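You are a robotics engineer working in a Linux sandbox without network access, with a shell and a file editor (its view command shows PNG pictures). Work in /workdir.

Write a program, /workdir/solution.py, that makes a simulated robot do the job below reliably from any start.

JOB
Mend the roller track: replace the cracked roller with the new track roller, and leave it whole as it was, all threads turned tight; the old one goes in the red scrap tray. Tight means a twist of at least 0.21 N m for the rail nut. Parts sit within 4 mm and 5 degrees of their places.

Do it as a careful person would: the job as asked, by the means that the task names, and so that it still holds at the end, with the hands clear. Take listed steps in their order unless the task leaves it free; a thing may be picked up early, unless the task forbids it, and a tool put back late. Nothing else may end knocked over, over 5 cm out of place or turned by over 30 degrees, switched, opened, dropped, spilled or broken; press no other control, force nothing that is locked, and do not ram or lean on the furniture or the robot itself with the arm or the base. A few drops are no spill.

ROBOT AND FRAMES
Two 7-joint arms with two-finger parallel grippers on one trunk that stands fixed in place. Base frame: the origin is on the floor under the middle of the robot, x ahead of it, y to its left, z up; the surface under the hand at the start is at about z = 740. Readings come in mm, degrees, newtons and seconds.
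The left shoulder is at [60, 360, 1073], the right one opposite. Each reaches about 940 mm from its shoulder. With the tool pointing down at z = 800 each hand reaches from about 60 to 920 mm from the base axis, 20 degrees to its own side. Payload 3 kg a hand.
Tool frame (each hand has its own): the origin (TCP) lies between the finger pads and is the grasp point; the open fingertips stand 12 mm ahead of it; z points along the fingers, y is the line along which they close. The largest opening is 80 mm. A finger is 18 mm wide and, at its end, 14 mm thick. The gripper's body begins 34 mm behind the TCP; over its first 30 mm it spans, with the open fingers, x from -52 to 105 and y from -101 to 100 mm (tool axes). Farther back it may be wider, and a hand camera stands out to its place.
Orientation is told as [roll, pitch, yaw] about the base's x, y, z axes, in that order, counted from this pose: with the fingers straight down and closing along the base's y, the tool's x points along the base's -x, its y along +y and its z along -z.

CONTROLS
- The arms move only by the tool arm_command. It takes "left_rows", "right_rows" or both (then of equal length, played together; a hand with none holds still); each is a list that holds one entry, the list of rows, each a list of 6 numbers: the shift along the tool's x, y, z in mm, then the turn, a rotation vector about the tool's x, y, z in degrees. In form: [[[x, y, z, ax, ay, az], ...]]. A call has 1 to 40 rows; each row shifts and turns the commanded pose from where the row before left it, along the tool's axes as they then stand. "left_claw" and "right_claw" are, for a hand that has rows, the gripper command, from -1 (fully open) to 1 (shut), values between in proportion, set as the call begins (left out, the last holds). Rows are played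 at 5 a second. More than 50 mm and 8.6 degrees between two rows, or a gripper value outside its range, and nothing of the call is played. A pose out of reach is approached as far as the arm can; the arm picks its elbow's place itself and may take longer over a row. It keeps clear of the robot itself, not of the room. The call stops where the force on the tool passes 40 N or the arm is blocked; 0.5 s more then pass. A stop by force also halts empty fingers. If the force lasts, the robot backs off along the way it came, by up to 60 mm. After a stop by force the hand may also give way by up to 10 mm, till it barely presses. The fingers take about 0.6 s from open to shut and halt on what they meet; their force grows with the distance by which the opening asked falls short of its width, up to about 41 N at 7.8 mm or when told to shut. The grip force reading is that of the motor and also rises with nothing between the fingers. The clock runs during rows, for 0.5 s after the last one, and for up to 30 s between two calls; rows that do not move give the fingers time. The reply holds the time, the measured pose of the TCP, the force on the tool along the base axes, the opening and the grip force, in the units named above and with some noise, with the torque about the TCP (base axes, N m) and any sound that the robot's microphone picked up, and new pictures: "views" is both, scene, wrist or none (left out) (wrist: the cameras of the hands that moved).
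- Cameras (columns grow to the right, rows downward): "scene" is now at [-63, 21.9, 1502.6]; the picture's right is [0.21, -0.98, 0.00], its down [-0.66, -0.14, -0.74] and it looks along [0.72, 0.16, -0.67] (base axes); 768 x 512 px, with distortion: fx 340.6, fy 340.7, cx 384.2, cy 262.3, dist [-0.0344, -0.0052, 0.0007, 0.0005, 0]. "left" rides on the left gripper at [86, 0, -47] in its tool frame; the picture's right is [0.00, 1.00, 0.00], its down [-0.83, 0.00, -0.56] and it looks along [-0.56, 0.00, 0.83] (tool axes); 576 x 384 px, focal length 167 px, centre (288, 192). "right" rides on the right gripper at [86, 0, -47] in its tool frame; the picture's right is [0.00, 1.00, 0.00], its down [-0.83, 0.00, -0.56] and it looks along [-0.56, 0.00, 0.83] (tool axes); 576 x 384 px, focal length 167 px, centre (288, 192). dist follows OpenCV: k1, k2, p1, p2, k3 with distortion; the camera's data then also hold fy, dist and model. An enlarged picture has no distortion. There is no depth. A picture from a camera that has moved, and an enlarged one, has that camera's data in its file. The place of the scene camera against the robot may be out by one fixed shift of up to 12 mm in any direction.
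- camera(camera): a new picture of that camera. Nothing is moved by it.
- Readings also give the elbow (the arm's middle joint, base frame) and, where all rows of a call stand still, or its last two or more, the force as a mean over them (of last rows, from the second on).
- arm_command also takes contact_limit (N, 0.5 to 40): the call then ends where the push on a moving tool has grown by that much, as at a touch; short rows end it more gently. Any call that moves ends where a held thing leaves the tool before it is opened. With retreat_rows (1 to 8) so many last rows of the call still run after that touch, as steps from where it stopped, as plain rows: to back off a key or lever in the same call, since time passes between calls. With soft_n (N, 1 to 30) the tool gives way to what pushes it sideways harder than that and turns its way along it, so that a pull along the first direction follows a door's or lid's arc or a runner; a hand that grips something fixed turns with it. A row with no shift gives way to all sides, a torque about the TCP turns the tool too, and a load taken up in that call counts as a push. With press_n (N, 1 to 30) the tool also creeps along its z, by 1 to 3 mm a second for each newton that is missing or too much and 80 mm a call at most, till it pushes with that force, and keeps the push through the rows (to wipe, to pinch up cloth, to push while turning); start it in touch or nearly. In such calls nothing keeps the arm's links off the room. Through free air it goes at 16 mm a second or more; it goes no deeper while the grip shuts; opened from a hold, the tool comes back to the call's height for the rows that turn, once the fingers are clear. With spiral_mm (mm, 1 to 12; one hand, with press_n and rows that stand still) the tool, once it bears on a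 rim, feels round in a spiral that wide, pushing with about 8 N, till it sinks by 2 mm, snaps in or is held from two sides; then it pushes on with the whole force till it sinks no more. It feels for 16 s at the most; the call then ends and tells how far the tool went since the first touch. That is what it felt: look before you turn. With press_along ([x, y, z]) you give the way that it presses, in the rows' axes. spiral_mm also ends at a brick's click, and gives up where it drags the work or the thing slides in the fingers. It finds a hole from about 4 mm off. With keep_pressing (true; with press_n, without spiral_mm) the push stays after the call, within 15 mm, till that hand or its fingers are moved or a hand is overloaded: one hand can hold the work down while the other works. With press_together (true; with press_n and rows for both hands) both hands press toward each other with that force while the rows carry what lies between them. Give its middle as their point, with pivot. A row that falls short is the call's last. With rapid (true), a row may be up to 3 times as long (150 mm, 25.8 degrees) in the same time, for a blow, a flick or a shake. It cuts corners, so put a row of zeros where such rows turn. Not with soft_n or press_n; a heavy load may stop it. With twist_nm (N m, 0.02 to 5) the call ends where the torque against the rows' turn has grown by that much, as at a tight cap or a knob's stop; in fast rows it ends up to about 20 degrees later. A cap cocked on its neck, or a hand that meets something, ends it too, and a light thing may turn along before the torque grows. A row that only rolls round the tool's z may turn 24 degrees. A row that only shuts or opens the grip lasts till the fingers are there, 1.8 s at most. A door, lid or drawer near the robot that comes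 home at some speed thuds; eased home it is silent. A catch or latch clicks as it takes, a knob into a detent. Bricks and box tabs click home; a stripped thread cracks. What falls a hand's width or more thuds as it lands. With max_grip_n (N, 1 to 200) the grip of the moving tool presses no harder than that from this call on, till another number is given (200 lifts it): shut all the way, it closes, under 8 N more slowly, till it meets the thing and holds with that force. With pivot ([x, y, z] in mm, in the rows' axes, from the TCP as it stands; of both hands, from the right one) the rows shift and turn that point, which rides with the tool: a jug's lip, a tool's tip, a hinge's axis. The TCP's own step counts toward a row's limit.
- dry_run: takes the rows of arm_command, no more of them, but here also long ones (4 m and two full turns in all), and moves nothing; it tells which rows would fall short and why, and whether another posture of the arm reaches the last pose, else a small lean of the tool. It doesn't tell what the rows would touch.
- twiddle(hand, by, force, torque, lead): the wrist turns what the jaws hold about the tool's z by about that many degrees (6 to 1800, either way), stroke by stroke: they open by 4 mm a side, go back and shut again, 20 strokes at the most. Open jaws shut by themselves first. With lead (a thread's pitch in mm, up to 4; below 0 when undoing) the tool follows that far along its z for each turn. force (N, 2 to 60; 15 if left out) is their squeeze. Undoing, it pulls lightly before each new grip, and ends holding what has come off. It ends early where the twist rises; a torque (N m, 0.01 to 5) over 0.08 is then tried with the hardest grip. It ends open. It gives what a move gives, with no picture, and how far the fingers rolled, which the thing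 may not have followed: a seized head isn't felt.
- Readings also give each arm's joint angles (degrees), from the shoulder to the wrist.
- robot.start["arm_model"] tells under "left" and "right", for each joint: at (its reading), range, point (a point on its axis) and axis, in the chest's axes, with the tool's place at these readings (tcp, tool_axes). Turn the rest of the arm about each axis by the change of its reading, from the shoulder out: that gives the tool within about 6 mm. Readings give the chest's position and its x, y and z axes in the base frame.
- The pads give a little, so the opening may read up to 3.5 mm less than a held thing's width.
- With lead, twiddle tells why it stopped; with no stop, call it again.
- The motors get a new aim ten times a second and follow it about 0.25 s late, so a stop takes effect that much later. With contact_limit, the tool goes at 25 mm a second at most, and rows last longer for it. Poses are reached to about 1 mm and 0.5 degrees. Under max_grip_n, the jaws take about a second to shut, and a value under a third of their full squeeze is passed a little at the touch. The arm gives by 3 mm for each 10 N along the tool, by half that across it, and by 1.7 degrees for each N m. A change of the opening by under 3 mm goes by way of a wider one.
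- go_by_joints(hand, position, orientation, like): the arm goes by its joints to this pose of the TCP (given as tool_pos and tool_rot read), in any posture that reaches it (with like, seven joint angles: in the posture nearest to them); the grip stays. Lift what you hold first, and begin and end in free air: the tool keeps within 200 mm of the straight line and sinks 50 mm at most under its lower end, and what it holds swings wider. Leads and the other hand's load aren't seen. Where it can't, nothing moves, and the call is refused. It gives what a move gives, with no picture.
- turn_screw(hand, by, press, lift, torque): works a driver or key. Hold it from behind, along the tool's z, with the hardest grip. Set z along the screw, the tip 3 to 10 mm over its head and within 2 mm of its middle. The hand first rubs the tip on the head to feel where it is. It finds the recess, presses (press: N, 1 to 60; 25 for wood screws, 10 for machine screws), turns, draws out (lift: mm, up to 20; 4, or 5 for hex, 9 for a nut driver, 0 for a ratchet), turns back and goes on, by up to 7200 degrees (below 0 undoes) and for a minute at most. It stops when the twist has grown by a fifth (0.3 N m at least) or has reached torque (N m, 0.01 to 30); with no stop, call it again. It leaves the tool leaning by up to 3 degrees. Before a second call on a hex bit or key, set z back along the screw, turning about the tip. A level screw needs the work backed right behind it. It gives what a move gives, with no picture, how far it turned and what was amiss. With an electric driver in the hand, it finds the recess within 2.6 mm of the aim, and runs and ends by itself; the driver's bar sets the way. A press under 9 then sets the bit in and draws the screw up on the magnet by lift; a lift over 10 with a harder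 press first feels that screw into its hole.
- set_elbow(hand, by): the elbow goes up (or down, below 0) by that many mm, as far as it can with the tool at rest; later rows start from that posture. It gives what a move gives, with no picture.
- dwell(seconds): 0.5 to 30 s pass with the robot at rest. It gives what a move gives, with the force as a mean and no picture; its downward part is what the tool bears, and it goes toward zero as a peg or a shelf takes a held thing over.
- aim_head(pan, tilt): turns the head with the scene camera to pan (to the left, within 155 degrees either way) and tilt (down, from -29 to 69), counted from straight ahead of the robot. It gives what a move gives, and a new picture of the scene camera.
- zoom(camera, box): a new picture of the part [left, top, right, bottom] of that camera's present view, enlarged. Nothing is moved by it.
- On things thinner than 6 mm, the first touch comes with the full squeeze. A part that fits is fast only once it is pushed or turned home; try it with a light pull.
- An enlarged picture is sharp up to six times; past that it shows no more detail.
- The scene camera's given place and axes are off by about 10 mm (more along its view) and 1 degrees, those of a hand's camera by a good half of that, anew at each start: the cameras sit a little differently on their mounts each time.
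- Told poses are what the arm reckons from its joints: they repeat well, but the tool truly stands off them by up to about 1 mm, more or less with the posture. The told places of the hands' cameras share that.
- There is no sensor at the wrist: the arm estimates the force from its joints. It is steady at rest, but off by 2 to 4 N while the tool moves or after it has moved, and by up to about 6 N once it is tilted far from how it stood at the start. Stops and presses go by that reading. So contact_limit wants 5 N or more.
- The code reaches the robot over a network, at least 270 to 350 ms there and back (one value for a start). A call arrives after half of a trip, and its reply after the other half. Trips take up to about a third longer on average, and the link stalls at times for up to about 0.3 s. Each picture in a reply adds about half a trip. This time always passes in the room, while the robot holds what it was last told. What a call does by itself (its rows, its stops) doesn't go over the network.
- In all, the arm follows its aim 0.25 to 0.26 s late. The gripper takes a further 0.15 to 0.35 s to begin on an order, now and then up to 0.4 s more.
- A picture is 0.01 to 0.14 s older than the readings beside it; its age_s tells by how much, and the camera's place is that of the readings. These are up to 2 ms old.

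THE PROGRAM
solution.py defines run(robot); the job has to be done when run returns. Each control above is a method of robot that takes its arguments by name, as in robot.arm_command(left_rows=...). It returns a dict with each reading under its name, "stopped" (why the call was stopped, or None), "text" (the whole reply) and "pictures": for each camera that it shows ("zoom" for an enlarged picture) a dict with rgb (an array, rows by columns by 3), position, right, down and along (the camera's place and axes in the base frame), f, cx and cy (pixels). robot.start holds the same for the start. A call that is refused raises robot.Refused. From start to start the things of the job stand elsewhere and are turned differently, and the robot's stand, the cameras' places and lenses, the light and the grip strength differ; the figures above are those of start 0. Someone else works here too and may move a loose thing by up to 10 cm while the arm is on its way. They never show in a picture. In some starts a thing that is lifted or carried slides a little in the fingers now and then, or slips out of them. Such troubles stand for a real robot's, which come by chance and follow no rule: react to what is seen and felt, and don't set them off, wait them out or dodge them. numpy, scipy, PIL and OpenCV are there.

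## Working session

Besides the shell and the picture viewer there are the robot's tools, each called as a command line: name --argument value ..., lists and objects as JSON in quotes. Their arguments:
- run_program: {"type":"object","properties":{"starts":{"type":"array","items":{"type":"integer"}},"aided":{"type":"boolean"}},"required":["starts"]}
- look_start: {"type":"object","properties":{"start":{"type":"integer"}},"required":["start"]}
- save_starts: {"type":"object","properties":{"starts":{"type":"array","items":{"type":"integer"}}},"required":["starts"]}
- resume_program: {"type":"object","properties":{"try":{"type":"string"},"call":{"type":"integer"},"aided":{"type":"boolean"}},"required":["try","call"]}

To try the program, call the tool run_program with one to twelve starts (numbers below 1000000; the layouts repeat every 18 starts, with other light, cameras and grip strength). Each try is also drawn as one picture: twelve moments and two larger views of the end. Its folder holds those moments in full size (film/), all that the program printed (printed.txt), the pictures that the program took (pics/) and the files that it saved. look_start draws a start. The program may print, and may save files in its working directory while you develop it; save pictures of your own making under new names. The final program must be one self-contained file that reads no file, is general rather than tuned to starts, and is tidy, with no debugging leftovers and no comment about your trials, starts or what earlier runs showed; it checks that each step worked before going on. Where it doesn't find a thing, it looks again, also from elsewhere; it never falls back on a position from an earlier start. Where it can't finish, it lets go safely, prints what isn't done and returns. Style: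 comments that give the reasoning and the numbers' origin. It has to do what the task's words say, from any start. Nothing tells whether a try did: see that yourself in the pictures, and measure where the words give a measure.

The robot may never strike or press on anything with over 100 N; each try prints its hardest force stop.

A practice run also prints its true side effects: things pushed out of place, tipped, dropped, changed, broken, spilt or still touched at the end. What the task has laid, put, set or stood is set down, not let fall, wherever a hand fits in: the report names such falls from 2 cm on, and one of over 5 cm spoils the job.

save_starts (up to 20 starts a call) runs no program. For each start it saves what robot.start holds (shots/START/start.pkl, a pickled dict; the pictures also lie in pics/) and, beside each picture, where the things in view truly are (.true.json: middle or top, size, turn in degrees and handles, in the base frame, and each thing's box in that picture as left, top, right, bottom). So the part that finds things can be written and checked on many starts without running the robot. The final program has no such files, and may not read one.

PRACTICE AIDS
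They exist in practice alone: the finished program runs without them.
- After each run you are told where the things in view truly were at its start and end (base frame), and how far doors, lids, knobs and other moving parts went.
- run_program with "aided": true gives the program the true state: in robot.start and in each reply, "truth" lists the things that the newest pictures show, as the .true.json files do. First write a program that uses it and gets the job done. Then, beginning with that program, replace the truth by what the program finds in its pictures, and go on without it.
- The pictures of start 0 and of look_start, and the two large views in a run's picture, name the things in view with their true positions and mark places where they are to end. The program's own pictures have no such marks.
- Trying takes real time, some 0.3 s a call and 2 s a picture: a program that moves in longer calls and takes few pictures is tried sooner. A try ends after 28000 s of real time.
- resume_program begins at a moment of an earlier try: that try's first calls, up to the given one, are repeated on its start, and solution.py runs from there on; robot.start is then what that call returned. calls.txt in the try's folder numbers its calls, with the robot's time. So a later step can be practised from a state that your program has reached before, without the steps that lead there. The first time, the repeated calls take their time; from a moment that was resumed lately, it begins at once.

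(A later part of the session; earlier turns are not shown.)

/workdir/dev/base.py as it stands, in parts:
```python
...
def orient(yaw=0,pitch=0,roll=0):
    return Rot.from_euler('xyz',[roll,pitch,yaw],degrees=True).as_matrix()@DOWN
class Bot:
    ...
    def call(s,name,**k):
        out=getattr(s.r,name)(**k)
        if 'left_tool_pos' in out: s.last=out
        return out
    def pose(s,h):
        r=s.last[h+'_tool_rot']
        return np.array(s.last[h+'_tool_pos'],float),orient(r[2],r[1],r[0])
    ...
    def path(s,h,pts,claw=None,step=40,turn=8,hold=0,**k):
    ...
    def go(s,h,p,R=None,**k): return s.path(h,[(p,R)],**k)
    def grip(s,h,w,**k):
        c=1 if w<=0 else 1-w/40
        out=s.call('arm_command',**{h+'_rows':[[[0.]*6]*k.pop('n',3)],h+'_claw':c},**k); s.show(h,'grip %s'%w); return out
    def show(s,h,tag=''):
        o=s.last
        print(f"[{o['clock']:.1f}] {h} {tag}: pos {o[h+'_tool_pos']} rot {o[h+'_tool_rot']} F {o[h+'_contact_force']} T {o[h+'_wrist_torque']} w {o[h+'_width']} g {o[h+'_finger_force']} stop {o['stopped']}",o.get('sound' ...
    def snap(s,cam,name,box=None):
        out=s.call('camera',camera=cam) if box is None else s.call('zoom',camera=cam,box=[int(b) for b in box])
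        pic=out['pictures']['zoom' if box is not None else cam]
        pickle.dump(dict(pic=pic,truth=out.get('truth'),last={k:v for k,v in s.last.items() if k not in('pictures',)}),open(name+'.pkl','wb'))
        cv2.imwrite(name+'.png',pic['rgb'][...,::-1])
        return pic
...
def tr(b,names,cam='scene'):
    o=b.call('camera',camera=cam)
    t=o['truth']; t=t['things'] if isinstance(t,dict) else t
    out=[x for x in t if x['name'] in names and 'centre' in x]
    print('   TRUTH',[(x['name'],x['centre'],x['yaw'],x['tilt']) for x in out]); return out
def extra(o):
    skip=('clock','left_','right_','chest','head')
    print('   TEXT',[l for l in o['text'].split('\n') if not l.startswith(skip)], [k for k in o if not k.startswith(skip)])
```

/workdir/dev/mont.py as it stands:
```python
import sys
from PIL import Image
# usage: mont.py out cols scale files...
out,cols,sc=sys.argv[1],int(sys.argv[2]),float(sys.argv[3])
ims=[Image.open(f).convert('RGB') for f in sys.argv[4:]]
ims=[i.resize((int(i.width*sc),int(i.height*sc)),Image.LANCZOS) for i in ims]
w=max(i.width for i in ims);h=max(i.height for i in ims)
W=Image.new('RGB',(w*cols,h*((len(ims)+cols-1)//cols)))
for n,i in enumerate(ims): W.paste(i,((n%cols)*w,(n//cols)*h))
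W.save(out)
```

View /workdir/dev/v.png

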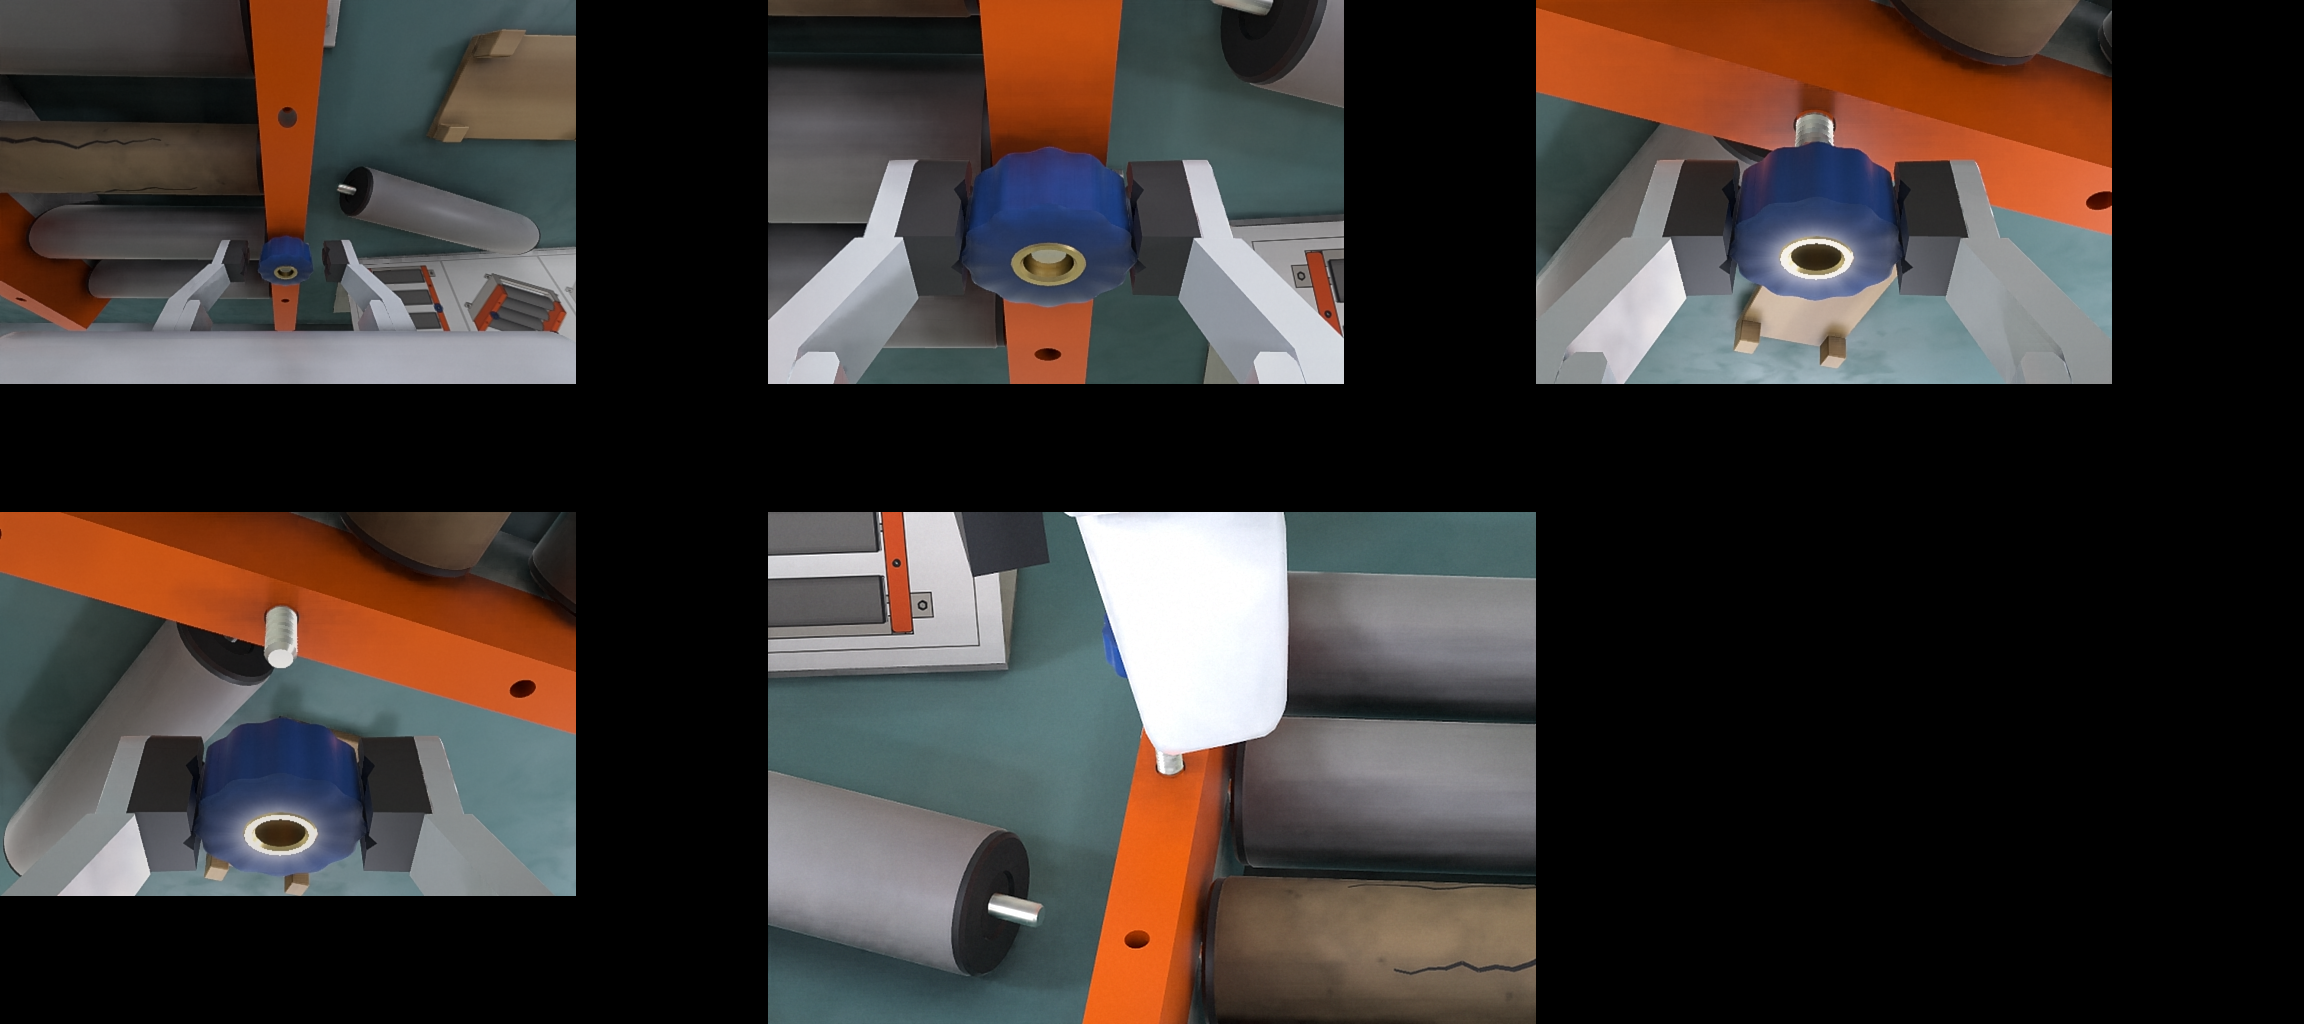

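```bash
cd /workdir && tail -4 runs/004_start13/calls.txt; cat > dev/e4.py <<'E'
import time
def run(robot):
    b=Bot(robot); h='left'
    b.last=robot.dwell(seconds=0.5)
    b.go(h,[640,165,851.5],orient(0))
    o=b.call('twiddle',hand=h,by=-360,force=20,lead=-1.25)
    p,R=b.pose(h)
    b.path(h,[(p+[0,0,30],None),([430,165,880],orient(0)),([430,165,775],orient(0))])
    o=b.go(h,[430,165,745],orient(0),contact_limit=5,step=2); extra(o)
    b.grip(h,46)
    b.go(h,[430,165,800],orient(0))
    b.snap(h,'p0',[228,170,348,250])
    b.path(h,[([430,165,880],orient(0)),([640,165,880],orient(0))])
    b.go(h,[640,165,820],orient(0),contact_limit=8)
    b.grip(h,0,max_grip_n=200,n=5)
    b.snap(h,'p1')
    b.go(h,[640,165,890],orient(0),contact_limit=15)
    b.call('dwell',seconds=1); b.show(h)
    b.snap(h,'p2')
    tr(b,['guide rail'],h)
    b.path(h,[([400,260,890],orient(0)),([400,260,785],orient(0))])
    o=b.go(h,[400,260,760],orient(0),contact_limit=5,step=2); extra(o)
    b.grip(h,46)
    b.path(h,[([400,260,880],orient(0))])
    b.snap(h,'p3'); tr(b,['guide rail'],h)
    b.path(h,[([640,165,880],orient(0))])
    b.snap(h,'p4')
    b.snap(h,'p5',[228,100,348,180])
    b.path(h,[([603,200,880],orient(90))])
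    b.snap(h,'p6')
    b.snap(h,'p7',[228,130,348,210])
    b.path(h,[([603,120,880],orient(-90))])
    b.snap(h,'p8',[228,110,348,190])
E
cat dev/base.py dev/e4.py > solution.py
```

```text
25 254.7 s arm_command
26 255.0 s zoom
27 255.6 s zoom
28 256.1 s camera
```

resume_program --try "003_start13" --call 19 --aided true

```text
start 13: the program ran to its end; ended at 300 s after 30 calls; force stops 0; side effects: none; picture: runs/005_start13/film.png
truly, at the start (base frame, mm): track roller middle [528.0, 50.0, 785.0], turned -90.0 degrees; track roller middle [669.0, 325.0, 765.0], turned 74.0 degrees; track roller middle [678.0, 50.0, 785.0], turned -90.0 degrees; track roller middle [753.0, 50.0, 785.0], turned -90.0 degrees; guide rail middle [640.0, 165.0, 810.0], turned -90.0 degrees; guide rail middle [640.0, -65.0, 810.0], turned -90.0 degrees; rail nut middle [640.0, 165.0, 839.0], turned -90.0 degrees; rail nut middle [640.0, -65.0, 839.0], turned -90.0 degrees; cracked roller middle [603.0, 50.0, 785.0], turned -90.0 degrees; red scrap tray top [640.0, -320.0, 745.0], turned -90.0 degrees; red scrap tray middle [640.0, -320.0, 760.0], turned -90.0 degrees; roller rest middle [560.0, 370.0, 749.0], turned -90.0 degrees; leaflet middle [858.0, 470.0, 873.0], turned -84.0 degrees
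truly, at the end (base frame, mm): track roller middle [528.0, 50.0, 785.0], turned -90.0 degrees; track roller middle [669.0, 325.0, 765.0], turned 74.0 degrees; track roller middle [678.0, 50.0, 785.0], turned -90.0 degrees; track roller middle [753.0, 50.0, 785.0], turned -90.0 degrees; guide rail middle [401.0, 259.0, 760.0], turned -90.0 degrees; guide rail middle [640.0, -65.0, 810.0], turned -90.0 degrees; rail nut middle [429.0, 165.0, 749.0], turned -91.0 degrees; rail nut middle [640.0, -65.0, 839.0], turned -90.0 degrees; cracked roller middle [603.0, 50.0, 785.0], turned -90.0 degrees; red scrap tray top [640.0, -320.0, 745.0], turned -90.0 degrees; roller rest middle [560.0, 370.0, 749.0], turned -90.0 degrees; red scrap tray middle [640.0, -320.0, 760.0], turned -90.0 degrees; leaflet middle [858.0, 470.0, 873.0], turned -84.0 degrees
0.1, 0.2] F [1.0, 1.0, -1.1] T [-0.16, 0.08, -0.17] w 45.6 g 0.1 stop None 
[266.2] left to [640 165 880]: pos [640.6, 164.4, 880.3] rot [0.0, 0.2, -0.3] F [-1.6, 2.5, -0.4] T [-0.44, -0.18, 0.01] w 45.6 g 0.0 stop None 
[269.5] left to [640 165 820]: pos [639.8, 164.9, 819.9] rot [0.0, -0.3, 0.1] F [0.4, 2.6, 3.8] T [-0.37, 0.01, 0.17] w 45.6 g 0.0 stop None 
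[271.7] left grip 0: pos [639.8, 164.9, 820.0] rot [0.0, -0.3, 0.1] F [0.1, 3.1, 2.0] T [-0.31, -0.24, 0.22] w 21.8 g 41.9 stop None 
[275.8] left to [640 165 890]: pos [640.2, 165.4, 889.9] rot [0.0, 0.2, 0.1] F [-0.9, 2.8, -3.6] T [-0.32, 0.0, -0.09] w 21.8 g 41.7 stop None 
[277.7] left : pos [640.3, 165.3, 890.0] rot [-0.1, 0.2, 0.1] F [-1.1, 3.2, -3.8] T [-0.32, -0.04, -0.06] w 21.8 g 42.1 stop None 
   TRUTH [('guide rail', [640.0, 165.0, 880.0], -90.0, 1), ('guide rail', [640.0, -65.0, 810.0], -90.0, 0)]
[281.6] left to [400 260 785]: pos [400.2, 259.9, 783.7] rot [0.0, -0.2, 0.0] F [2.2, 3.6, -0.9] T [-0.4, 0.14, 0.19] w 21.8 g 41.5 stop None 
[284.3] left to [400 260 760]: pos [400.5, 259.4, 770.2] rot [-0.1, -0.4, 0.1] F [1.3, 3.8, 0.0] T [-0.36, -0.16, 0.19] w 21.8 g 42.0 stop stopped in row 9 (left hand): the force on the tool changed by as much as was asked; the commanded pose now lies on the row's line, as far along as the tool got 
   TEXT ["left joints allow a turn about the tool's z of: [270.0, -150.0]", "stopped in row 9 (left hand): the force on the tool changed by as much as was asked; the commanded pose now lies on the row's line, as far along as the tool got"] ['stopped', 'text', "left joints allow a turn about the tool's z of", 'stopped in row 9 (left hand)', 'truth', 'pictures']
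[286.1] left grip 46: pos [400.7, 259.4, 770.3] rot [-0.1, 0.1, 0.0] F [1.6, 4.4, 1.4] T [-0.46, 0.15, 0.08] w 46.0 g 0.1 stop None 
[287.6] left to [400 260 880]: pos [399.7, 260.4, 879.7] rot [-0.1, 0.0, 0.1] F [0.6, 2.2, -1.4] T [-0.3, 0.17, -0.01] w 46.0 g 0.0 stop None 
   TRUTH [('guide rail', [401.0, 259.0, 760.0], -90.0, 0), ('guide rail', [640.0, -65.0, 810.0], -90.0, 0)]
[290.9] left to [640 165 880]: pos [640.2, 163.6, 881.0] rot [0.0, 0.1, 0.0] F [-0.9, 3.8, 0.8] T [-0.62, 0.02, 0.01] w 46.0 g 0.1 stop None 
[295.3] left to [603 200 880]: pos [602.4, 200.5, 879.4] rot [-0.5, -0.1, 90.2] F [1.2, 2.7, 0.1] T [-0.27, 0.12, 0.02] w 46.0 g 0.0 stop None 
[299.3] left to [603 120 880]: pos [602.1, 175.6, 878.8] rot [-0.3, 0.1, 144.7] F [0.7, 3.1, 0.4] T [-0.3, 0.08, 0.08] w 46.0 g 0.1 stop None
```

```bash
cd /workdir; cd runs/005*; python3 ../../dev/mont.py /workdir/dev/v.png 3 1 p?.png
```

```text
(no output)
```

View /workdir/dev/v.png

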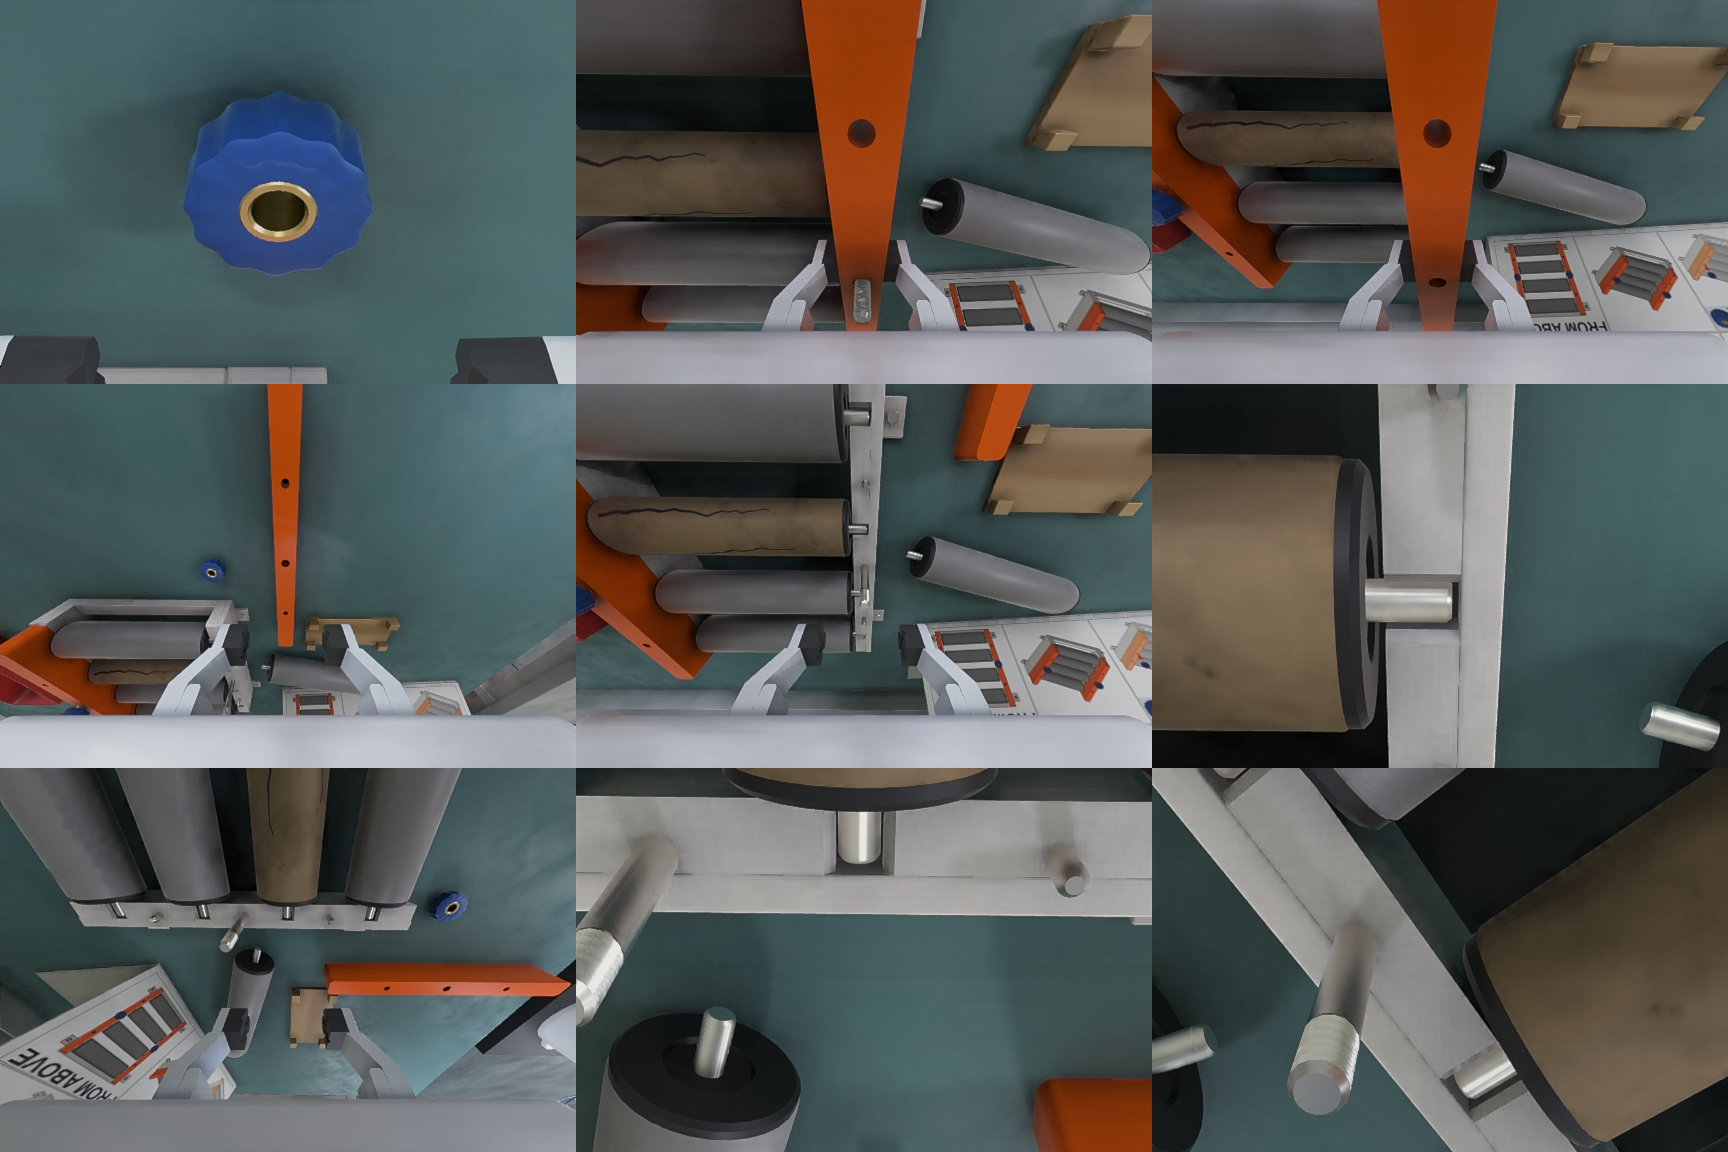

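```bash
cd /workdir && tail -12 runs/005_start13/calls.txt; cat >> dev/base.py <<'E'
def settle(b,h,p,R,tol=0.3,n=4):
    for i in range(n):
        q,Q=b.pose(h)
        if np.linalg.norm(q-p)<tol and np.degrees(Rot.from_matrix(Q.T@R).magnitude())<0.2: break
        b.go(h,p,R)
def spin(b,h,deg,dz=0,rate=24,pre=0,**k):
    n=int(np.ceil(abs(deg)/rate))
    o=b.call('arm_command',**{h+'_rows':[[[0.]*6]*pre+[[0,0,dz/n,0,0,deg/n]]*n]},**k); b.show(h,'spin %d'%deg); return o
E
cat > dev/e5.py <<'E'
import time
def run(robot):
    b=Bot(robot); h='left'
    b.last=robot.dwell(seconds=0.5)
    R=orient(0)
    b.go(h,[400.6,259.4,880],R)
    b.go(h,[400.6,259.4,770],R); settle(b,h,np.array([400.6,259.4,770]),R)
    b.grip(h,0,n=1)
    b.path(h,[([400.6,259.4,890],R),([640,165,890],R),([640,165,880],R)])
    settle(b,h,np.array([640,165,880]),R)
    b.snap(h,'p0')
    b.go(h,[640,165,815],R,contact_limit=8,step=4)
    b.snap(h,'p1')
    b.grip(h,46,n=1)
    b.path(h,[([640,165,880],R),([429,165,880],R),([429,165,754],R)])
    settle(b,h,np.array([429,165,754]),R)
    b.grip(h,0,n=1)
    R=orient(135)
    b.path(h,[([429,165,890],None),([640,165,890],R),([640,165,865],R)])
    settle(b,h,np.array([640,165,865]),R)
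    b.go(h,[640,165,845],R,contact_limit=5,step=1.5)
    tr(b,['guide rail','rail nut'],h)
    for i in range(10):
        o=spin(b,h,270,1.25*.75,twist_nm=0.2,max_grip_n=12); 
        if o['stopped']: extra(o);break
        b.grip(h,40,n=1)
        spin(b,h,-270)
        tr(b,['rail nut'],h)
        b.grip(h,0,n=1)
E
cat dev/base.py dev/e5.py > solution.py
```

```text
38 286.1 s arm_command
39 287.6 s arm_command
40 288.0 s camera
41 288.5 s camera
42 290.9 s arm_command
43 291.3 s camera
44 291.8 s zoom
45 295.3 s arm_command
46 295.6 s camera
47 296.1 s zoom
48 299.3 s arm_command
49 299.6 s zoom
```

resume_program --try "005_start13" --call 42 --aided true

```text
start 13: the program ran to its end; ended at 428 s after 71 calls; force stops 0; side effects: rb nut0 is still touched; picture: runs/006_start13/film.png
truly, at the start (base frame, mm): track roller middle [528.0, 50.0, 785.0], turned -90.0 degrees; track roller middle [669.0, 325.0, 765.0], turned 74.0 degrees; track roller middle [678.0, 50.0, 785.0], turned -90.0 degrees; track roller middle [753.0, 50.0, 785.0], turned -90.0 degrees; guide rail middle [640.0, 165.0, 810.0], turned -90.0 degrees; guide rail middle [640.0, -65.0, 810.0], turned -90.0 degrees; rail nut middle [640.0, 165.0, 839.0], turned -90.0 degrees; rail nut middle [640.0, -65.0, 839.0], turned -90.0 degrees; cracked roller middle [603.0, 50.0, 785.0], turned -90.0 degrees; red scrap tray top [640.0, -320.0, 745.0], turned -90.0 degrees; red scrap tray middle [640.0, -320.0, 760.0], turned -90.0 degrees; roller rest middle [560.0, 370.0, 749.0], turned -90.0 degrees; leaflet middle [858.0, 470.0, 873.0], turned -84.0 degrees
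truly, at the end (base frame, mm): track roller middle [528.0, 50.0, 785.0], turned -90.0 degrees; track roller middle [669.0, 325.0, 765.0], turned 74.0 degrees; track roller middle [678.0, 50.0, 785.0], turned -90.0 degrees; track roller middle [753.0, 50.0, 785.0], turned -90.0 degrees; guide rail middle [640.0, 165.0, 810.0], turned -90.0 degrees; guide rail middle [640.0, -65.0, 810.0], turned -90.0 degrees; rail nut middle [640.0, 165.0, 839.0], turned 28.0 degrees; rail nut middle [640.0, -65.0, 839.0], turned -90.0 degrees; cracked roller middle [603.0, 50.0, 785.0], turned -90.0 degrees; red scrap tray top [640.0, -320.0, 745.0], turned -90.0 degrees; roller rest middle [560.0, 370.0, 749.0], turned -90.0 degrees; red scrap tray middle [640.0, -320.0, 760.0], turned -90.0 degrees; leaflet middle [858.0, 470.0, 873.0], turned -84.0 degrees
.4] left spin 270: pos [640.7, 166.0, 845.2] rot [-0.1, 0.0, -135.8] F [0.1, 6.7, 2.4] T [-0.25, -0.12, -0.08] w 29.6 g 11.9 stop None 
[396.8] left grip 40: pos [640.9, 164.5, 845.6] rot [-0.1, 0.0, -135.1] F [2.1, 2.2, 0.8] T [-0.22, 0.24, 0.04] w 39.8 g 0.0 stop None 
[400.1] left spin -270: pos [640.2, 164.8, 844.6] rot [-0.1, 0.0, 135.5] F [1.7, 1.5, 1.9] T [-0.15, 0.19, -0.03] w 39.8 g 0.1 stop None 
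   TRUTH [('rail nut', [640.0, 165.0, 841.0], -136.0, 0), ('rail nut', [640.0, -65.0, 839.0], -90.0, 0)]
[402.7] left grip 0: pos [641.1, 165.6, 845.1] rot [-0.2, 0.0, 135.0] F [6.5, 3.1, 0.1] T [-0.17, 0.22, -0.1] w 29.6 g 11.9 stop None 
[407.1] left spin 270: pos [640.9, 166.1, 843.8] rot [-0.2, 0.1, -135.7] F [1.1, 5.8, 0.7] T [-0.42, 0.05, 0.0] w 29.6 g 12.1 stop None 
[408.5] left grip 40: pos [641.1, 164.8, 844.1] rot [-0.1, 0.1, -135.1] F [1.4, 3.2, 2.0] T [-0.34, 0.2, 0.01] w 39.8 g 0.1 stop None 
[411.8] left spin -270: pos [640.8, 164.7, 844.1] rot [-0.2, 0.1, 135.4] F [0.9, 3.4, 1.3] T [-0.42, 0.07, -0.02] w 39.8 g 0.0 stop None 
   TRUTH [('rail nut', [640.0, 165.0, 840.0], -46.0, 0), ('rail nut', [640.0, -65.0, 839.0], -90.0, 0)]
[414.4] left grip 0: pos [641.2, 165.6, 843.8] rot [-0.2, 0.1, 135.0] F [1.8, 3.7, 0.7] T [-0.37, -0.02, 0.06] w 29.6 g 8.3 stop None 
[417.7] left spin 270: pos [640.7, 165.5, 842.7] rot [0.3, 0.2, -135.8] F [-1.0, 5.1, 0.9] T [-0.2, -0.03, -0.07] w 29.6 g 8.4 stop None 
[419.1] left grip 40: pos [640.8, 164.9, 843.0] rot [0.0, -0.1, -135.3] F [-0.4, 1.5, 1.3] T [-0.28, -0.11, -0.11] w 39.8 g 0.0 stop None 
[422.4] left spin -270: pos [639.9, 164.6, 842.7] rot [-0.3, 0.1, 135.1] F [1.7, 3.7, 0.3] T [-0.4, 0.2, -0.03] w 39.8 g 0.2 stop None 
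   TRUTH [('rail nut', [640.0, 165.0, 839.0], 45.0, 0), ('rail nut', [640.0, -65.0, 839.0], -90.0, 0)]
[424.9] left grip 0: pos [640.9, 165.8, 842.4] rot [-0.3, 0.1, 135.0] F [2.0, 5.4, 1.6] T [-0.55, 0.05, 0.11] w 30.0 g 8.4 stop None 
[427.4] left spin 270: pos [639.9, 165.5, 842.6] rot [0.0, -0.2, 39.4] F [0.1, 1.6, 0.1] T [-0.19, 0.1, 0.13] w 29.2 g 9.7 stop stopped in row 5 (left hand): the torque grew by the amount asked; the commanded pose is now the measured one 
   TEXT ["left joints allow a turn about the tool's z of: [300.0, -100.0]", 'stopped in row 5 (left hand): the torque grew by the amount asked; the commanded pose is now the measured one'] ['stopped', 'text', "left joints allow a turn about the tool's z of", 'stopped in row 5 (left hand)', 'truth', 'pictures']
```

```bash
cd /workdir; cut -c1-190 runs/006*/printed.txt
```

```text
[294.5] left to [400.6 259.4 880. ]: pos [400.7, 259.6, 879.4] rot [-0.1, -0.3, 0.0] F [1.9, 1.1, 1.0] T [-0.05, 0.1, 0.05] w 46.0 g 0.0 stop None 
[296.0] left to [400.6 259.4 770. ]: pos [400.7, 259.9, 770.6] rot [0.1, 0.4, 0.0] F [1.1, 2.1, 0.8] T [-0.3, 0.06, 0.05] w 46.0 g 0.0 stop None 
[297.0] left to [400.6 259.4 770. ]: pos [400.7, 259.7, 769.5] rot [0.2, -0.2, 0.0] F [0.6, 3.3, 0.3] T [-0.29, 0.02, -0.03] w 46.0 g 0.0 stop None 
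[298.1] left to [400.6 259.4 770. ]: pos [400.7, 259.7, 769.5] rot [0.2, -0.2, 0.0] F [0.4, 3.6, 0.5] T [-0.35, -0.02, -0.01] w 46.0 g 0.2 stop None 
[299.1] left to [400.6 259.4 770. ]: pos [399.7, 258.9, 770.6] rot [-0.3, 0.3, 0.0] F [1.1, 3.8, 0.7] T [-0.33, 0.1, -0.01] w 46.0 g 0.1 stop None 
[300.1] left to [400.6 259.4 770. ]: pos [401.3, 259.6, 769.9] rot [0.0, -0.1, 0.0] F [-0.3, 2.1, 1.3] T [-0.25, -0.05, 0.11] w 46.0 g 0.1 stop None 
[301.6] left grip 0: pos [400.9, 259.6, 770.3] rot [0.0, -0.1, 0.0] F [1.5, 2.3, 2.4] T [-0.2, 0.55, -0.04] w 21.8 g 41.6 stop None 
[304.7] left to [640 165 880]: pos [639.8, 163.8, 879.3] rot [0.0, -0.1, 0.0] F [0.0, 3.6, -1.1] T [-0.43, 0.06, 0.17] w 21.8 g 42.2 stop None 
[305.7] left to [640 165 880]: pos [640.0, 166.0, 880.0] rot [0.0, 0.0, 0.0] F [0.3, 1.7, -2.8] T [-0.11, -0.03, 0.1] w 21.8 g 41.7 stop None 
[306.8] left to [640 165 880]: pos [640.0, 164.2, 880.4] rot [0.0, 0.0, 0.0] F [-1.0, 2.9, -1.5] T [-0.22, 0.01, 0.0] w 21.8 g 42.3 stop None 
[307.8] left to [640 165 880]: pos [639.9, 165.6, 879.7] rot [0.0, 0.0, 0.0] F [-0.3, 1.7, -3.4] T [-0.14, -0.01, 0.02] w 21.8 g 41.8 stop None 
[308.9] left to [640 165 880]: pos [640.1, 164.4, 879.8] rot [0.0, 0.0, 0.0] F [0.0, 2.5, -1.4] T [-0.23, 0.06, -0.04] w 21.8 g 41.9 stop None 
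[311.8] left to [640 165 815]: pos [640.1, 164.6, 859.8] rot [0.0, 0.0, 0.0] F [1.8, 4.4, -1.1] T [-0.52, 0.17, 0.04] w 21.8 g 42.1 stop stopped in row 8 (left hand): the force on the tool c
[313.8] left grip 46: pos [640.2, 164.7, 859.9] rot [0.0, -0.1, 0.0] F [1.6, 3.6, 1.4] T [-0.45, 0.17, 0.04] w 46.0 g 0.0 stop None 
[316.8] left to [429 165 754]: pos [428.3, 165.7, 754.8] rot [-0.1, 0.1, -0.1] F [0.0, 2.6, 0.0] T [-0.25, -0.05, 0.16] w 46.0 g 0.1 stop None 
[317.9] left to [429 165 754]: pos [429.1, 164.7, 753.6] rot [-0.1, 0.2, -0.1] F [1.4, 1.8, 1.2] T [-0.24, 0.12, 0.08] w 46.0 g 0.1 stop None 
[318.9] left to [429 165 754]: pos [429.3, 164.5, 753.7] rot [-0.1, 0.1, -0.1] F [1.8, 2.2, 0.7] T [-0.27, 0.09, 0.06] w 46.0 g 0.0 stop None 
[320.0] left to [429 165 754]: pos [428.7, 165.6, 754.4] rot [0.2, -0.2, 0.2] F [0.7, 1.7, -0.2] T [-0.28, -0.01, 0.0] w 46.0 g 0.0 stop None 
[321.0] left to [429 165 754]: pos [428.7, 165.7, 754.3] rot [0.2, -0.2, 0.2] F [1.1, 2.8, 0.4] T [-0.34, -0.01, 0.03] w 46.0 g 0.1 stop None 
[323.0] left grip 0: pos [428.7, 165.3, 754.3] rot [0.2, -0.2, 0.2] F [0.2, 4.0, 0.4] T [-0.53, -0.14, -0.05] w 29.2 g 42.3 stop None 
[328.4] left to [640 165 865]: pos [641.3, 163.4, 864.3] rot [0.2, 0.1, 134.4] F [1.2, 3.4, 1.4] T [-0.3, 0.22, -0.05] w 29.2 g 42.4 stop None 
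[329.4] left to [640 165 865]: pos [639.6, 165.7, 865.2] rot [-0.2, -0.3, 135.4] F [-0.1, 2.7, -0.7] T [-0.3, -0.02, -0.08] w 29.2 g 42.1 stop None 
[330.5] left to [640 165 865]: pos [639.9, 164.4, 864.9] rot [0.2, 0.1, 134.9] F [-0.2, 3.3, 0.4] T [-0.34, 0.07, 0.02] w 29.2 g 42.0 stop None 
[331.5] left to [640 165 865]: pos [639.5, 165.2, 864.9] rot [0.2, 0.1, 134.9] F [-0.4, 2.2, 0.3] T [-0.26, -0.06, -0.04] w 29.2 g 42.3 stop None 
[332.6] left to [640 165 865]: pos [640.4, 165.1, 864.5] rot [-0.2, -0.3, 135.4] F [0.3, 1.7, 0.8] T [-0.26, 0.16, 0.0] w 29.2 g 42.0 stop None 
[335.6] left to [640 165 845]: pos [641.4, 165.3, 852.1] rot [0.0, -0.1, 135.1] F [1.1, 2.9, 1.6] T [-0.51, 0.16, 0.21] w 29.2 g 42.4 stop stopped in row 11 (left hand): the force on the too
   TRUTH [('guide rail', [640.0, 165.0, 810.0], -90.0, 0), ('guide rail', [640.0, -65.0, 810.0], -90.0, 0), ('rail nut', [640.0, 165.0, 846.0], 43.0, 0), ('rail nut', [640.0, -65.0, 839.0], 
[339.4] left spin 270: pos [641.0, 166.4, 851.0] rot [0.2, 0.3, -135.2] F [2.4, 5.3, 1.5] T [-0.3, -0.08, 0.03] w 29.6 g 14.4 stop None 
[341.2] left grip 40: pos [641.0, 166.4, 850.9] rot [0.1, 0.2, -135.2] F [-0.4, 1.6, 0.9] T [-0.13, -0.08, -0.01] w 39.8 g 0.1 stop None 
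[344.5] left spin -270: pos [640.6, 165.2, 851.4] rot [-0.2, -0.1, 135.4] F [-0.8, 2.8, 1.6] T [-0.23, -0.05, -0.05] w 39.8 g 0.3 stop None 
   TRUTH [('rail nut', [640.0, 165.0, 846.0], 133.0, 0), ('rail nut', [640.0, -65.0, 839.0], -90.0, 0)]
[346.8] left grip 0: pos [640.9, 165.7, 851.4] rot [-0.2, -0.1, 134.9] F [0.3, 3.4, 1.4] T [-0.31, -0.05, 0.05] w 29.6 g 8.5 stop None 
[350.1] left spin 270: pos [640.7, 165.9, 850.2] rot [0.2, 0.1, -135.6] F [1.1, 6.3, 1.3] T [-0.37, 0.17, 0.07] w 29.6 g 8.9 stop None 
[351.3] left grip 40: pos [640.5, 165.0, 850.0] rot [0.1, 0.2, -135.1] F [0.4, 1.5, 0.5] T [-0.2, 0.17, -0.02] w 39.8 g 0.1 stop None 
[354.5] left spin -270: pos [640.9, 165.1, 849.8] rot [0.0, 0.0, 135.4] F [-0.3, 3.4, 0.4] T [-0.33, -0.03, -0.06] w 39.8 g 0.1 stop None 
   TRUTH [('rail nut', [640.0, 165.0, 845.0], -136.0, 0), ('rail nut', [640.0, -65.0, 839.0], -90.0, 0)]
[356.9] left grip 0: pos [641.1, 165.8, 849.9] rot [0.0, 0.1, 134.9] F [2.3, 4.9, 1.0] T [-0.47, 0.12, -0.08] w 29.6 g 8.0 stop None 
[362.1] left spin 270: pos [640.9, 165.8, 848.6] rot [0.0, 0.2, -135.4] F [0.2, 5.9, 1.4] T [-0.49, -0.02, 0.05] w 29.6 g 8.5 stop None 
[363.5] left grip 40: pos [640.4, 165.2, 848.6] rot [0.0, 0.2, -135.1] F [0.8, 2.3, 0.9] T [-0.32, -0.04, 0.04] w 39.8 g 0.1 stop None 
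[366.8] left spin -270: pos [640.7, 165.3, 848.7] rot [-0.2, 0.1, 135.5] F [1.2, 3.7, -0.5] T [-0.3, 0.12, -0.01] w 39.8 g 0.1 stop None 
   TRUTH [('rail nut', [640.0, 165.0, 844.0], -45.0, 0), ('rail nut', [640.0, -65.0, 839.0], -90.0, 0)]
[369.3] left grip 0: pos [640.8, 165.5, 848.8] rot [-0.2, 0.1, 135.0] F [4.2, 1.7, -0.6] T [-0.23, -0.06, -0.01] w 29.6 g 12.6 stop None 
[374.1] left spin 270: pos [641.1, 166.1, 847.7] rot [0.1, 0.2, -135.4] F [0.2, 4.3, 1.2] T [-0.41, 0.04, 0.01] w 29.6 g 12.5 stop None 
[375.5] left grip 40: pos [640.5, 164.6, 847.9] rot [0.1, 0.2, -135.2] F [0.6, 1.3, 0.6] T [-0.27, 0.1, 0.16] w 39.8 g 0.1 stop None 
[378.8] left spin -270: pos [640.7, 164.8, 847.6] rot [-0.3, 0.1, 135.3] F [0.7, 2.7, 2.2] T [-0.39, 0.06, -0.04] w 39.8 g 0.0 stop None 
   TRUTH [('rail nut', [640.0, 165.0, 843.0], 44.0, 0), ('rail nut', [640.0, -65.0, 839.0], -90.0, 0)]
[381.2] left grip 0: pos [641.0, 165.8, 847.7] rot [-0.3, 0.0, 134.8] F [0.4, 4.8, 1.1] T [-0.27, 0.04, 0.08] w 29.6 g 11.8 stop None 
[384.4] left spin 270: pos [640.9, 166.1, 846.6] rot [0.1, 0.4, -135.8] F [-0.1, 4.7, 0.6] T [-0.09, 0.04, 0.13] w 29.6 g 12.6 stop None 
[386.3] left grip 40: pos [640.9, 166.0, 846.7] rot [0.1, 0.4, -135.8] F [0.4, 2.5, 0.7] T [-0.24, 0.12, 0.12] w 39.8 g 0.0 stop None 
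[389.9] left spin -270: pos [640.3, 165.0, 846.4] rot [-0.2, 0.0, 135.1] F [1.1, 2.9, 0.1] T [-0.27, 0.23, 0.09] w 39.8 g 0.0 stop None 
   TRUTH [('rail nut', [640.0, 165.0, 842.0], 134.0, 0), ('rail nut', [640.0, -65.0, 839.0], -90.0, 0)]
[392.2] left grip 0: pos [640.9, 165.7, 846.7] rot [-0.3, 0.1, 135.0] F [5.6, 4.4, 0.9] T [-0.23, 0.26, 0.07] w 29.6 g 12.5 stop None 
[395.4] left spin 270: pos [640.7, 166.0, 845.2] rot [-0.1, 0.0, -135.8] F [0.1, 6.7, 2.4] T [-0.25, -0.12, -0.08] w 29.6 g 11.9 stop None 
[396.8] left grip 40: pos [640.9, 164.5, 845.6] rot [-0.1, 0.0, -135.1] F [2.1, 2.2, 0.8] T [-0.22, 0.24, 0.04] w 39.8 g 0.0 stop None 
[400.1] left spin -270: pos [640.2, 164.8, 844.6] rot [-0.1, 0.0, 135.5] F [1.7, 1.5, 1.9] T [-0.15, 0.19, -0.03] w 39.8 g 0.1 stop None 
   TRUTH [('rail nut', [640.0, 165.0, 841.0], -136.0, 0), ('rail nut', [640.0, -65.0, 839.0], -90.0, 0)]
[402.7] left grip 0: pos [641.1, 165.6, 845.1] rot [-0.2, 0.0, 135.0] F [6.5, 3.1, 0.1] T [-0.17, 0.22, -0.1] w 29.6 g 11.9 stop None 
[407.1] left spin 270: pos [640.9, 166.1, 843.8] rot [-0.2, 0.1, -135.7] F [1.1, 5.8, 0.7] T [-0.42, 0.05, 0.0] w 29.6 g 12.1 stop None 
[408.5] left grip 40: pos [641.1, 164.8, 844.1] rot [-0.1, 0.1, -135.1] F [1.4, 3.2, 2.0] T [-0.34, 0.2, 0.01] w 39.8 g 0.1 stop None 
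[411.8] left spin -270: pos [640.8, 164.7, 844.1] rot [-0.2, 0.1, 135.4] F [0.9, 3.4, 1.3] T [-0.42, 0.07, -0.02] w 39.8 g 0.0 stop None 
   TRUTH [('rail nut', [640.0, 165.0, 840.0], -46.0, 0), ('rail nut', [640.0, -65.0, 839.0], -90.0, 0)]
[414.4] left grip 0: pos [641.2, 165.6, 843.8] rot [-0.2, 0.1, 135.0] F [1.8, 3.7, 0.7] T [-0.37, -0.02, 0.06] w 29.6 g 8.3 stop None 
[417.7] left spin 270: pos [640.7, 165.5, 842.7] rot [0.3, 0.2, -135.8] F [-1.0, 5.1, 0.9] T [-0.2, -0.03, -0.07] w 29.6 g 8.4 stop None 
[419.1] left grip 40: pos [640.8, 164.9, 843.0] rot [0.0, -0.1, -135.3] F [-0.4, 1.5, 1.3] T [-0.28, -0.11, -0.11] w 39.8 g 0.0 stop None 
[422.4] left spin -270: pos [639.9, 164.6, 842.7] rot [-0.3, 0.1, 135.1] F [1.7, 3.7, 0.3] T [-0.4, 0.2, -0.03] w 39.8 g 0.2 stop None 
   TRUTH [('rail nut', [640.0, 165.0, 839.0], 45.0, 0), ('rail nut', [640.0, -65.0, 839.0], -90.0, 0)]
[424.9] left grip 0: pos [640.9, 165.8, 842.4] rot [-0.3, 0.1, 135.0] F [2.0, 5.4, 1.6] T [-0.55, 0.05, 0.11] w 30.0 g 8.4 stop None 
[427.4] left spin 270: pos [639.9, 165.5, 842.6] rot [0.0, -0.2, 39.4] F [0.1, 1.6, 0.1] T [-0.19, 0.1, 0.13] w 29.2 g 9.7 stop stopped in row 5 (left hand): the torque grew by the amount as
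   TEXT ["left joints allow a turn about the tool's z of: [300.0, -100.0]", 'stopped in row 5 (left hand): the torque grew by the amount asked; the commanded pose is now the measured one'] [
```

```bash
cd /workdir && tail -2 runs/006_start13/calls.txt; cat > dev/e6.py <<'E'
def run(robot):
    b=Bot(robot); h='left'
    b.last=robot.dwell(seconds=0.5)
    def step(d):
        o=b.call('arm_command',left_rows=[[[0,0,0,0,0,d]]+[[0]*6]*5])
        print(d,o['left_tool_rot'][2],o['left_wrist_torque'][2],o['left_width'],[l for l in o['text'].split('\n') if not l.startswith(('clock','left','right_','chest','head'))],end=' | ')
    b.grip(h,40,n=1); step(0); step(5); step(-5)
    b.grip(h,0,max_grip_n=200); step(0)
    for i in range(12): step(-3)
    tr(b,['rail nut'],h)
    o=b.call('twiddle',hand=h,by=180,force=20,torque=0.35,lead=1.25); b.show(h); extra(o)
    tr(b,['rail nut'],h)
    b.grip(h,0,max_grip_n=200); step(0)
    for j in range(5):
        for i in range(6): step(2)
        tr(b,['rail nut'],h)
E
cat dev/base.py dev/e6.py > solution.py
```

```text
112 424.9 s arm_command
113 427.4 s arm_command
```

resume_program --try "006_start13" --call 113 --aided true

```text
start 13: the program ran to its end; ended at 542 s after 59 calls; force stops 0; side effects: rb nut0 is still touched; picture: runs/007_start13/film.png
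truly, at the start (base frame, mm): track roller middle [528.0, 50.0, 785.0], turned -90.0 degrees; track roller middle [669.0, 325.0, 765.0], turned 74.0 degrees; track roller middle [678.0, 50.0, 785.0], turned -90.0 degrees; track roller middle [753.0, 50.0, 785.0], turned -90.0 degrees; guide rail middle [640.0, 165.0, 810.0], turned -90.0 degrees; guide rail middle [640.0, -65.0, 810.0], turned -90.0 degrees; rail nut middle [640.0, 165.0, 839.0], turned -90.0 degrees; rail nut middle [640.0, -65.0, 839.0], turned -90.0 degrees; cracked roller middle [603.0, 50.0, 785.0], turned -90.0 degrees; red scrap tray top [640.0, -320.0, 745.0], turned -90.0 degrees; red scrap tray middle [640.0, -320.0, 760.0], turned -90.0 degrees; roller rest middle [560.0, 370.0, 749.0], turned -90.0 degrees; leaflet middle [858.0, 470.0, 873.0], turned -84.0 degrees
truly, at the end (base frame, mm): track roller middle [528.0, 50.0, 785.0], turned -90.0 degrees; track roller middle [669.0, 325.0, 765.0], turned 74.0 degrees; track roller middle [678.0, 50.0, 785.0], turned -90.0 degrees; track roller middle [753.0, 50.0, 785.0], turned -90.0 degrees; guide rail middle [640.0, 165.0, 810.0], turned -90.0 degrees; guide rail middle [640.0, -65.0, 810.0], turned -90.0 degrees; rail nut middle [640.0, 165.0, 839.0], turned -7.0 degrees; rail nut middle [640.0, -65.0, 839.0], turned -90.0 degrees; cracked roller middle [603.0, 50.0, 785.0], turned -90.0 degrees; red scrap tray top [640.0, -320.0, 745.0], turned -90.0 degrees; roller rest middle [560.0, 370.0, 749.0], turned -90.0 degrees; red scrap tray middle [640.0, -320.0, 760.0], turned -90.0 degrees; leaflet middle [858.0, 470.0, 873.0], turned -84.0 degrees
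2, 0.0, 121.0] F [-0.1, 2.1, 1.6] T [-0.38, 0.0, 0.11] w 40.2 g 0.1 stop None 
0 121.0 0.1 40.2 [] | 5 116.0 0.0 40.2 [] | -5 121.1 -0.11 40.2 [] | [438.2] left grip 0: pos [640.9, 165.3, 842.6] rot [-0.2, 0.0, 120.9] F [2.5, 4.2, 1.6] T [-0.33, -0.03, -0.08] w 28.5 g 41.7 stop None 
0 120.9 -0.1 28.5 [] | -3 123.7 0.05 28.5 [] | -3 126.9 -0.03 28.5 [] | -3 129.8 -0.15 28.5 [] | -3 133.0 0.04 28.5 [] | -3 136.1 0.09 28.5 [] | -3 139.2 0.04 28.5 [] | -3 142.0 0.04 28.5 [] | -3 141.9 0.01 28.5 [] | -3 141.9 0.04 28.5 [] | -3 141.9 0.05 28.5 [] | -3 141.9 0.02 28.5 [] | -3 141.9 0.01 28.5 [] |    TRUTH [('rail nut', [640.0, 165.0, 839.0], 36.0, 0), ('rail nut', [640.0, -65.0, 839.0], -90.0, 0)]
[473.5] left : pos [640.8, 165.6, 842.8] rot [-0.1, -0.1, 113.7] F [2.1, 2.8, 0.6] T [-0.43, 0.22, -0.02] w 44.9 g 0.0 stop the twist at the wrist rose to the torque asked for 
   TEXT ['fingers rolled: 21.0', 'strokes: 2', 'stopped: the twist at the wrist rose to the torque asked for'] ['stopped', 'text', 'fingers rolled', 'strokes', 'truth', 'pictures']
   TRUTH [('rail nut', [640.0, 165.0, 839.0], 9.0, 0), ('rail nut', [640.0, -65.0, 839.0], -90.0, 0)]
[475.9] left grip 0: pos [640.7, 165.6, 842.8] rot [-0.1, -0.1, 113.7] F [3.0, 2.1, 1.3] T [-0.39, 0.65, 0.06] w 28.5 g 42.4 stop None 
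0 113.7 0.02 28.5 [] | 2 111.9 0.22 28.5 [] | 2 110.1 0.2 28.5 [] | 2 108.1 0.19 28.5 [] | 2 106.1 0.22 28.5 [] | 2 104.1 0.29 28.5 [] | 2 102.3 0.41 28.5 [] |    TRUTH [('rail nut', [640.0, 165.0, 839.0], 1.0, 0), ('rail nut', [640.0, -65.0, 839.0], -90.0, 0)]
2 100.2 0.32 28.5 [] | 2 98.1 0.3 28.9 [] | 2 96.2 0.36 28.9 [] | 2 93.9 0.25 28.9 [] | 2 92.1 0.16 28.9 [] | 2 90.1 0.18 29.2 [] |    TRUTH [('rail nut', [640.0, 165.0, 839.0], -4.0, 0), ('rail nut', [640.0, -65.0, 839.0], -90.0, 0)]
2 87.9 0.28 29.2 [] | 2 86.0 0.08 29.2 [] | 2 83.8 0.1 29.2 [] | 2 81.8 0.01 29.2 [] | 2 79.8 0.06 28.9 [] | 2 77.8 -0.05 28.9 [] |    TRUTH [('rail nut', [640.0, 165.0, 839.0], -4.0, 0), ('rail nut', [640.0, -65.0, 839.0], -90.0, 0)]
2 75.5 -0.25 28.9 [] | 2 73.6 -0.06 28.5 [] | 2 71.8 0.02 28.5 [] | 2 70.0 0.3 28.5 [] | 2 68.2 0.07 28.5 [] | 2 66.2 0.16 28.5 [] |    TRUTH [('rail nut', [640.0, 165.0, 839.0], -6.0, 0), ('rail nut', [640.0, -65.0, 839.0], -90.0, 0)]
2 64.3 0.49 28.9 [] | 2 62.1 0.27 28.9 [] | 2 60.1 0.39 28.9 [] | 2 58.3 0.04 28.9 [] | 2 56.0 0.24 29.2 [] | 2 54.1 0.32 29.2 [] |    TRUTH [('rail nut', [640.0, 165.0, 839.0], -7.0, 0), ('rail nut', [640.0, -65.0, 839.0], -90.0, 0)]
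```

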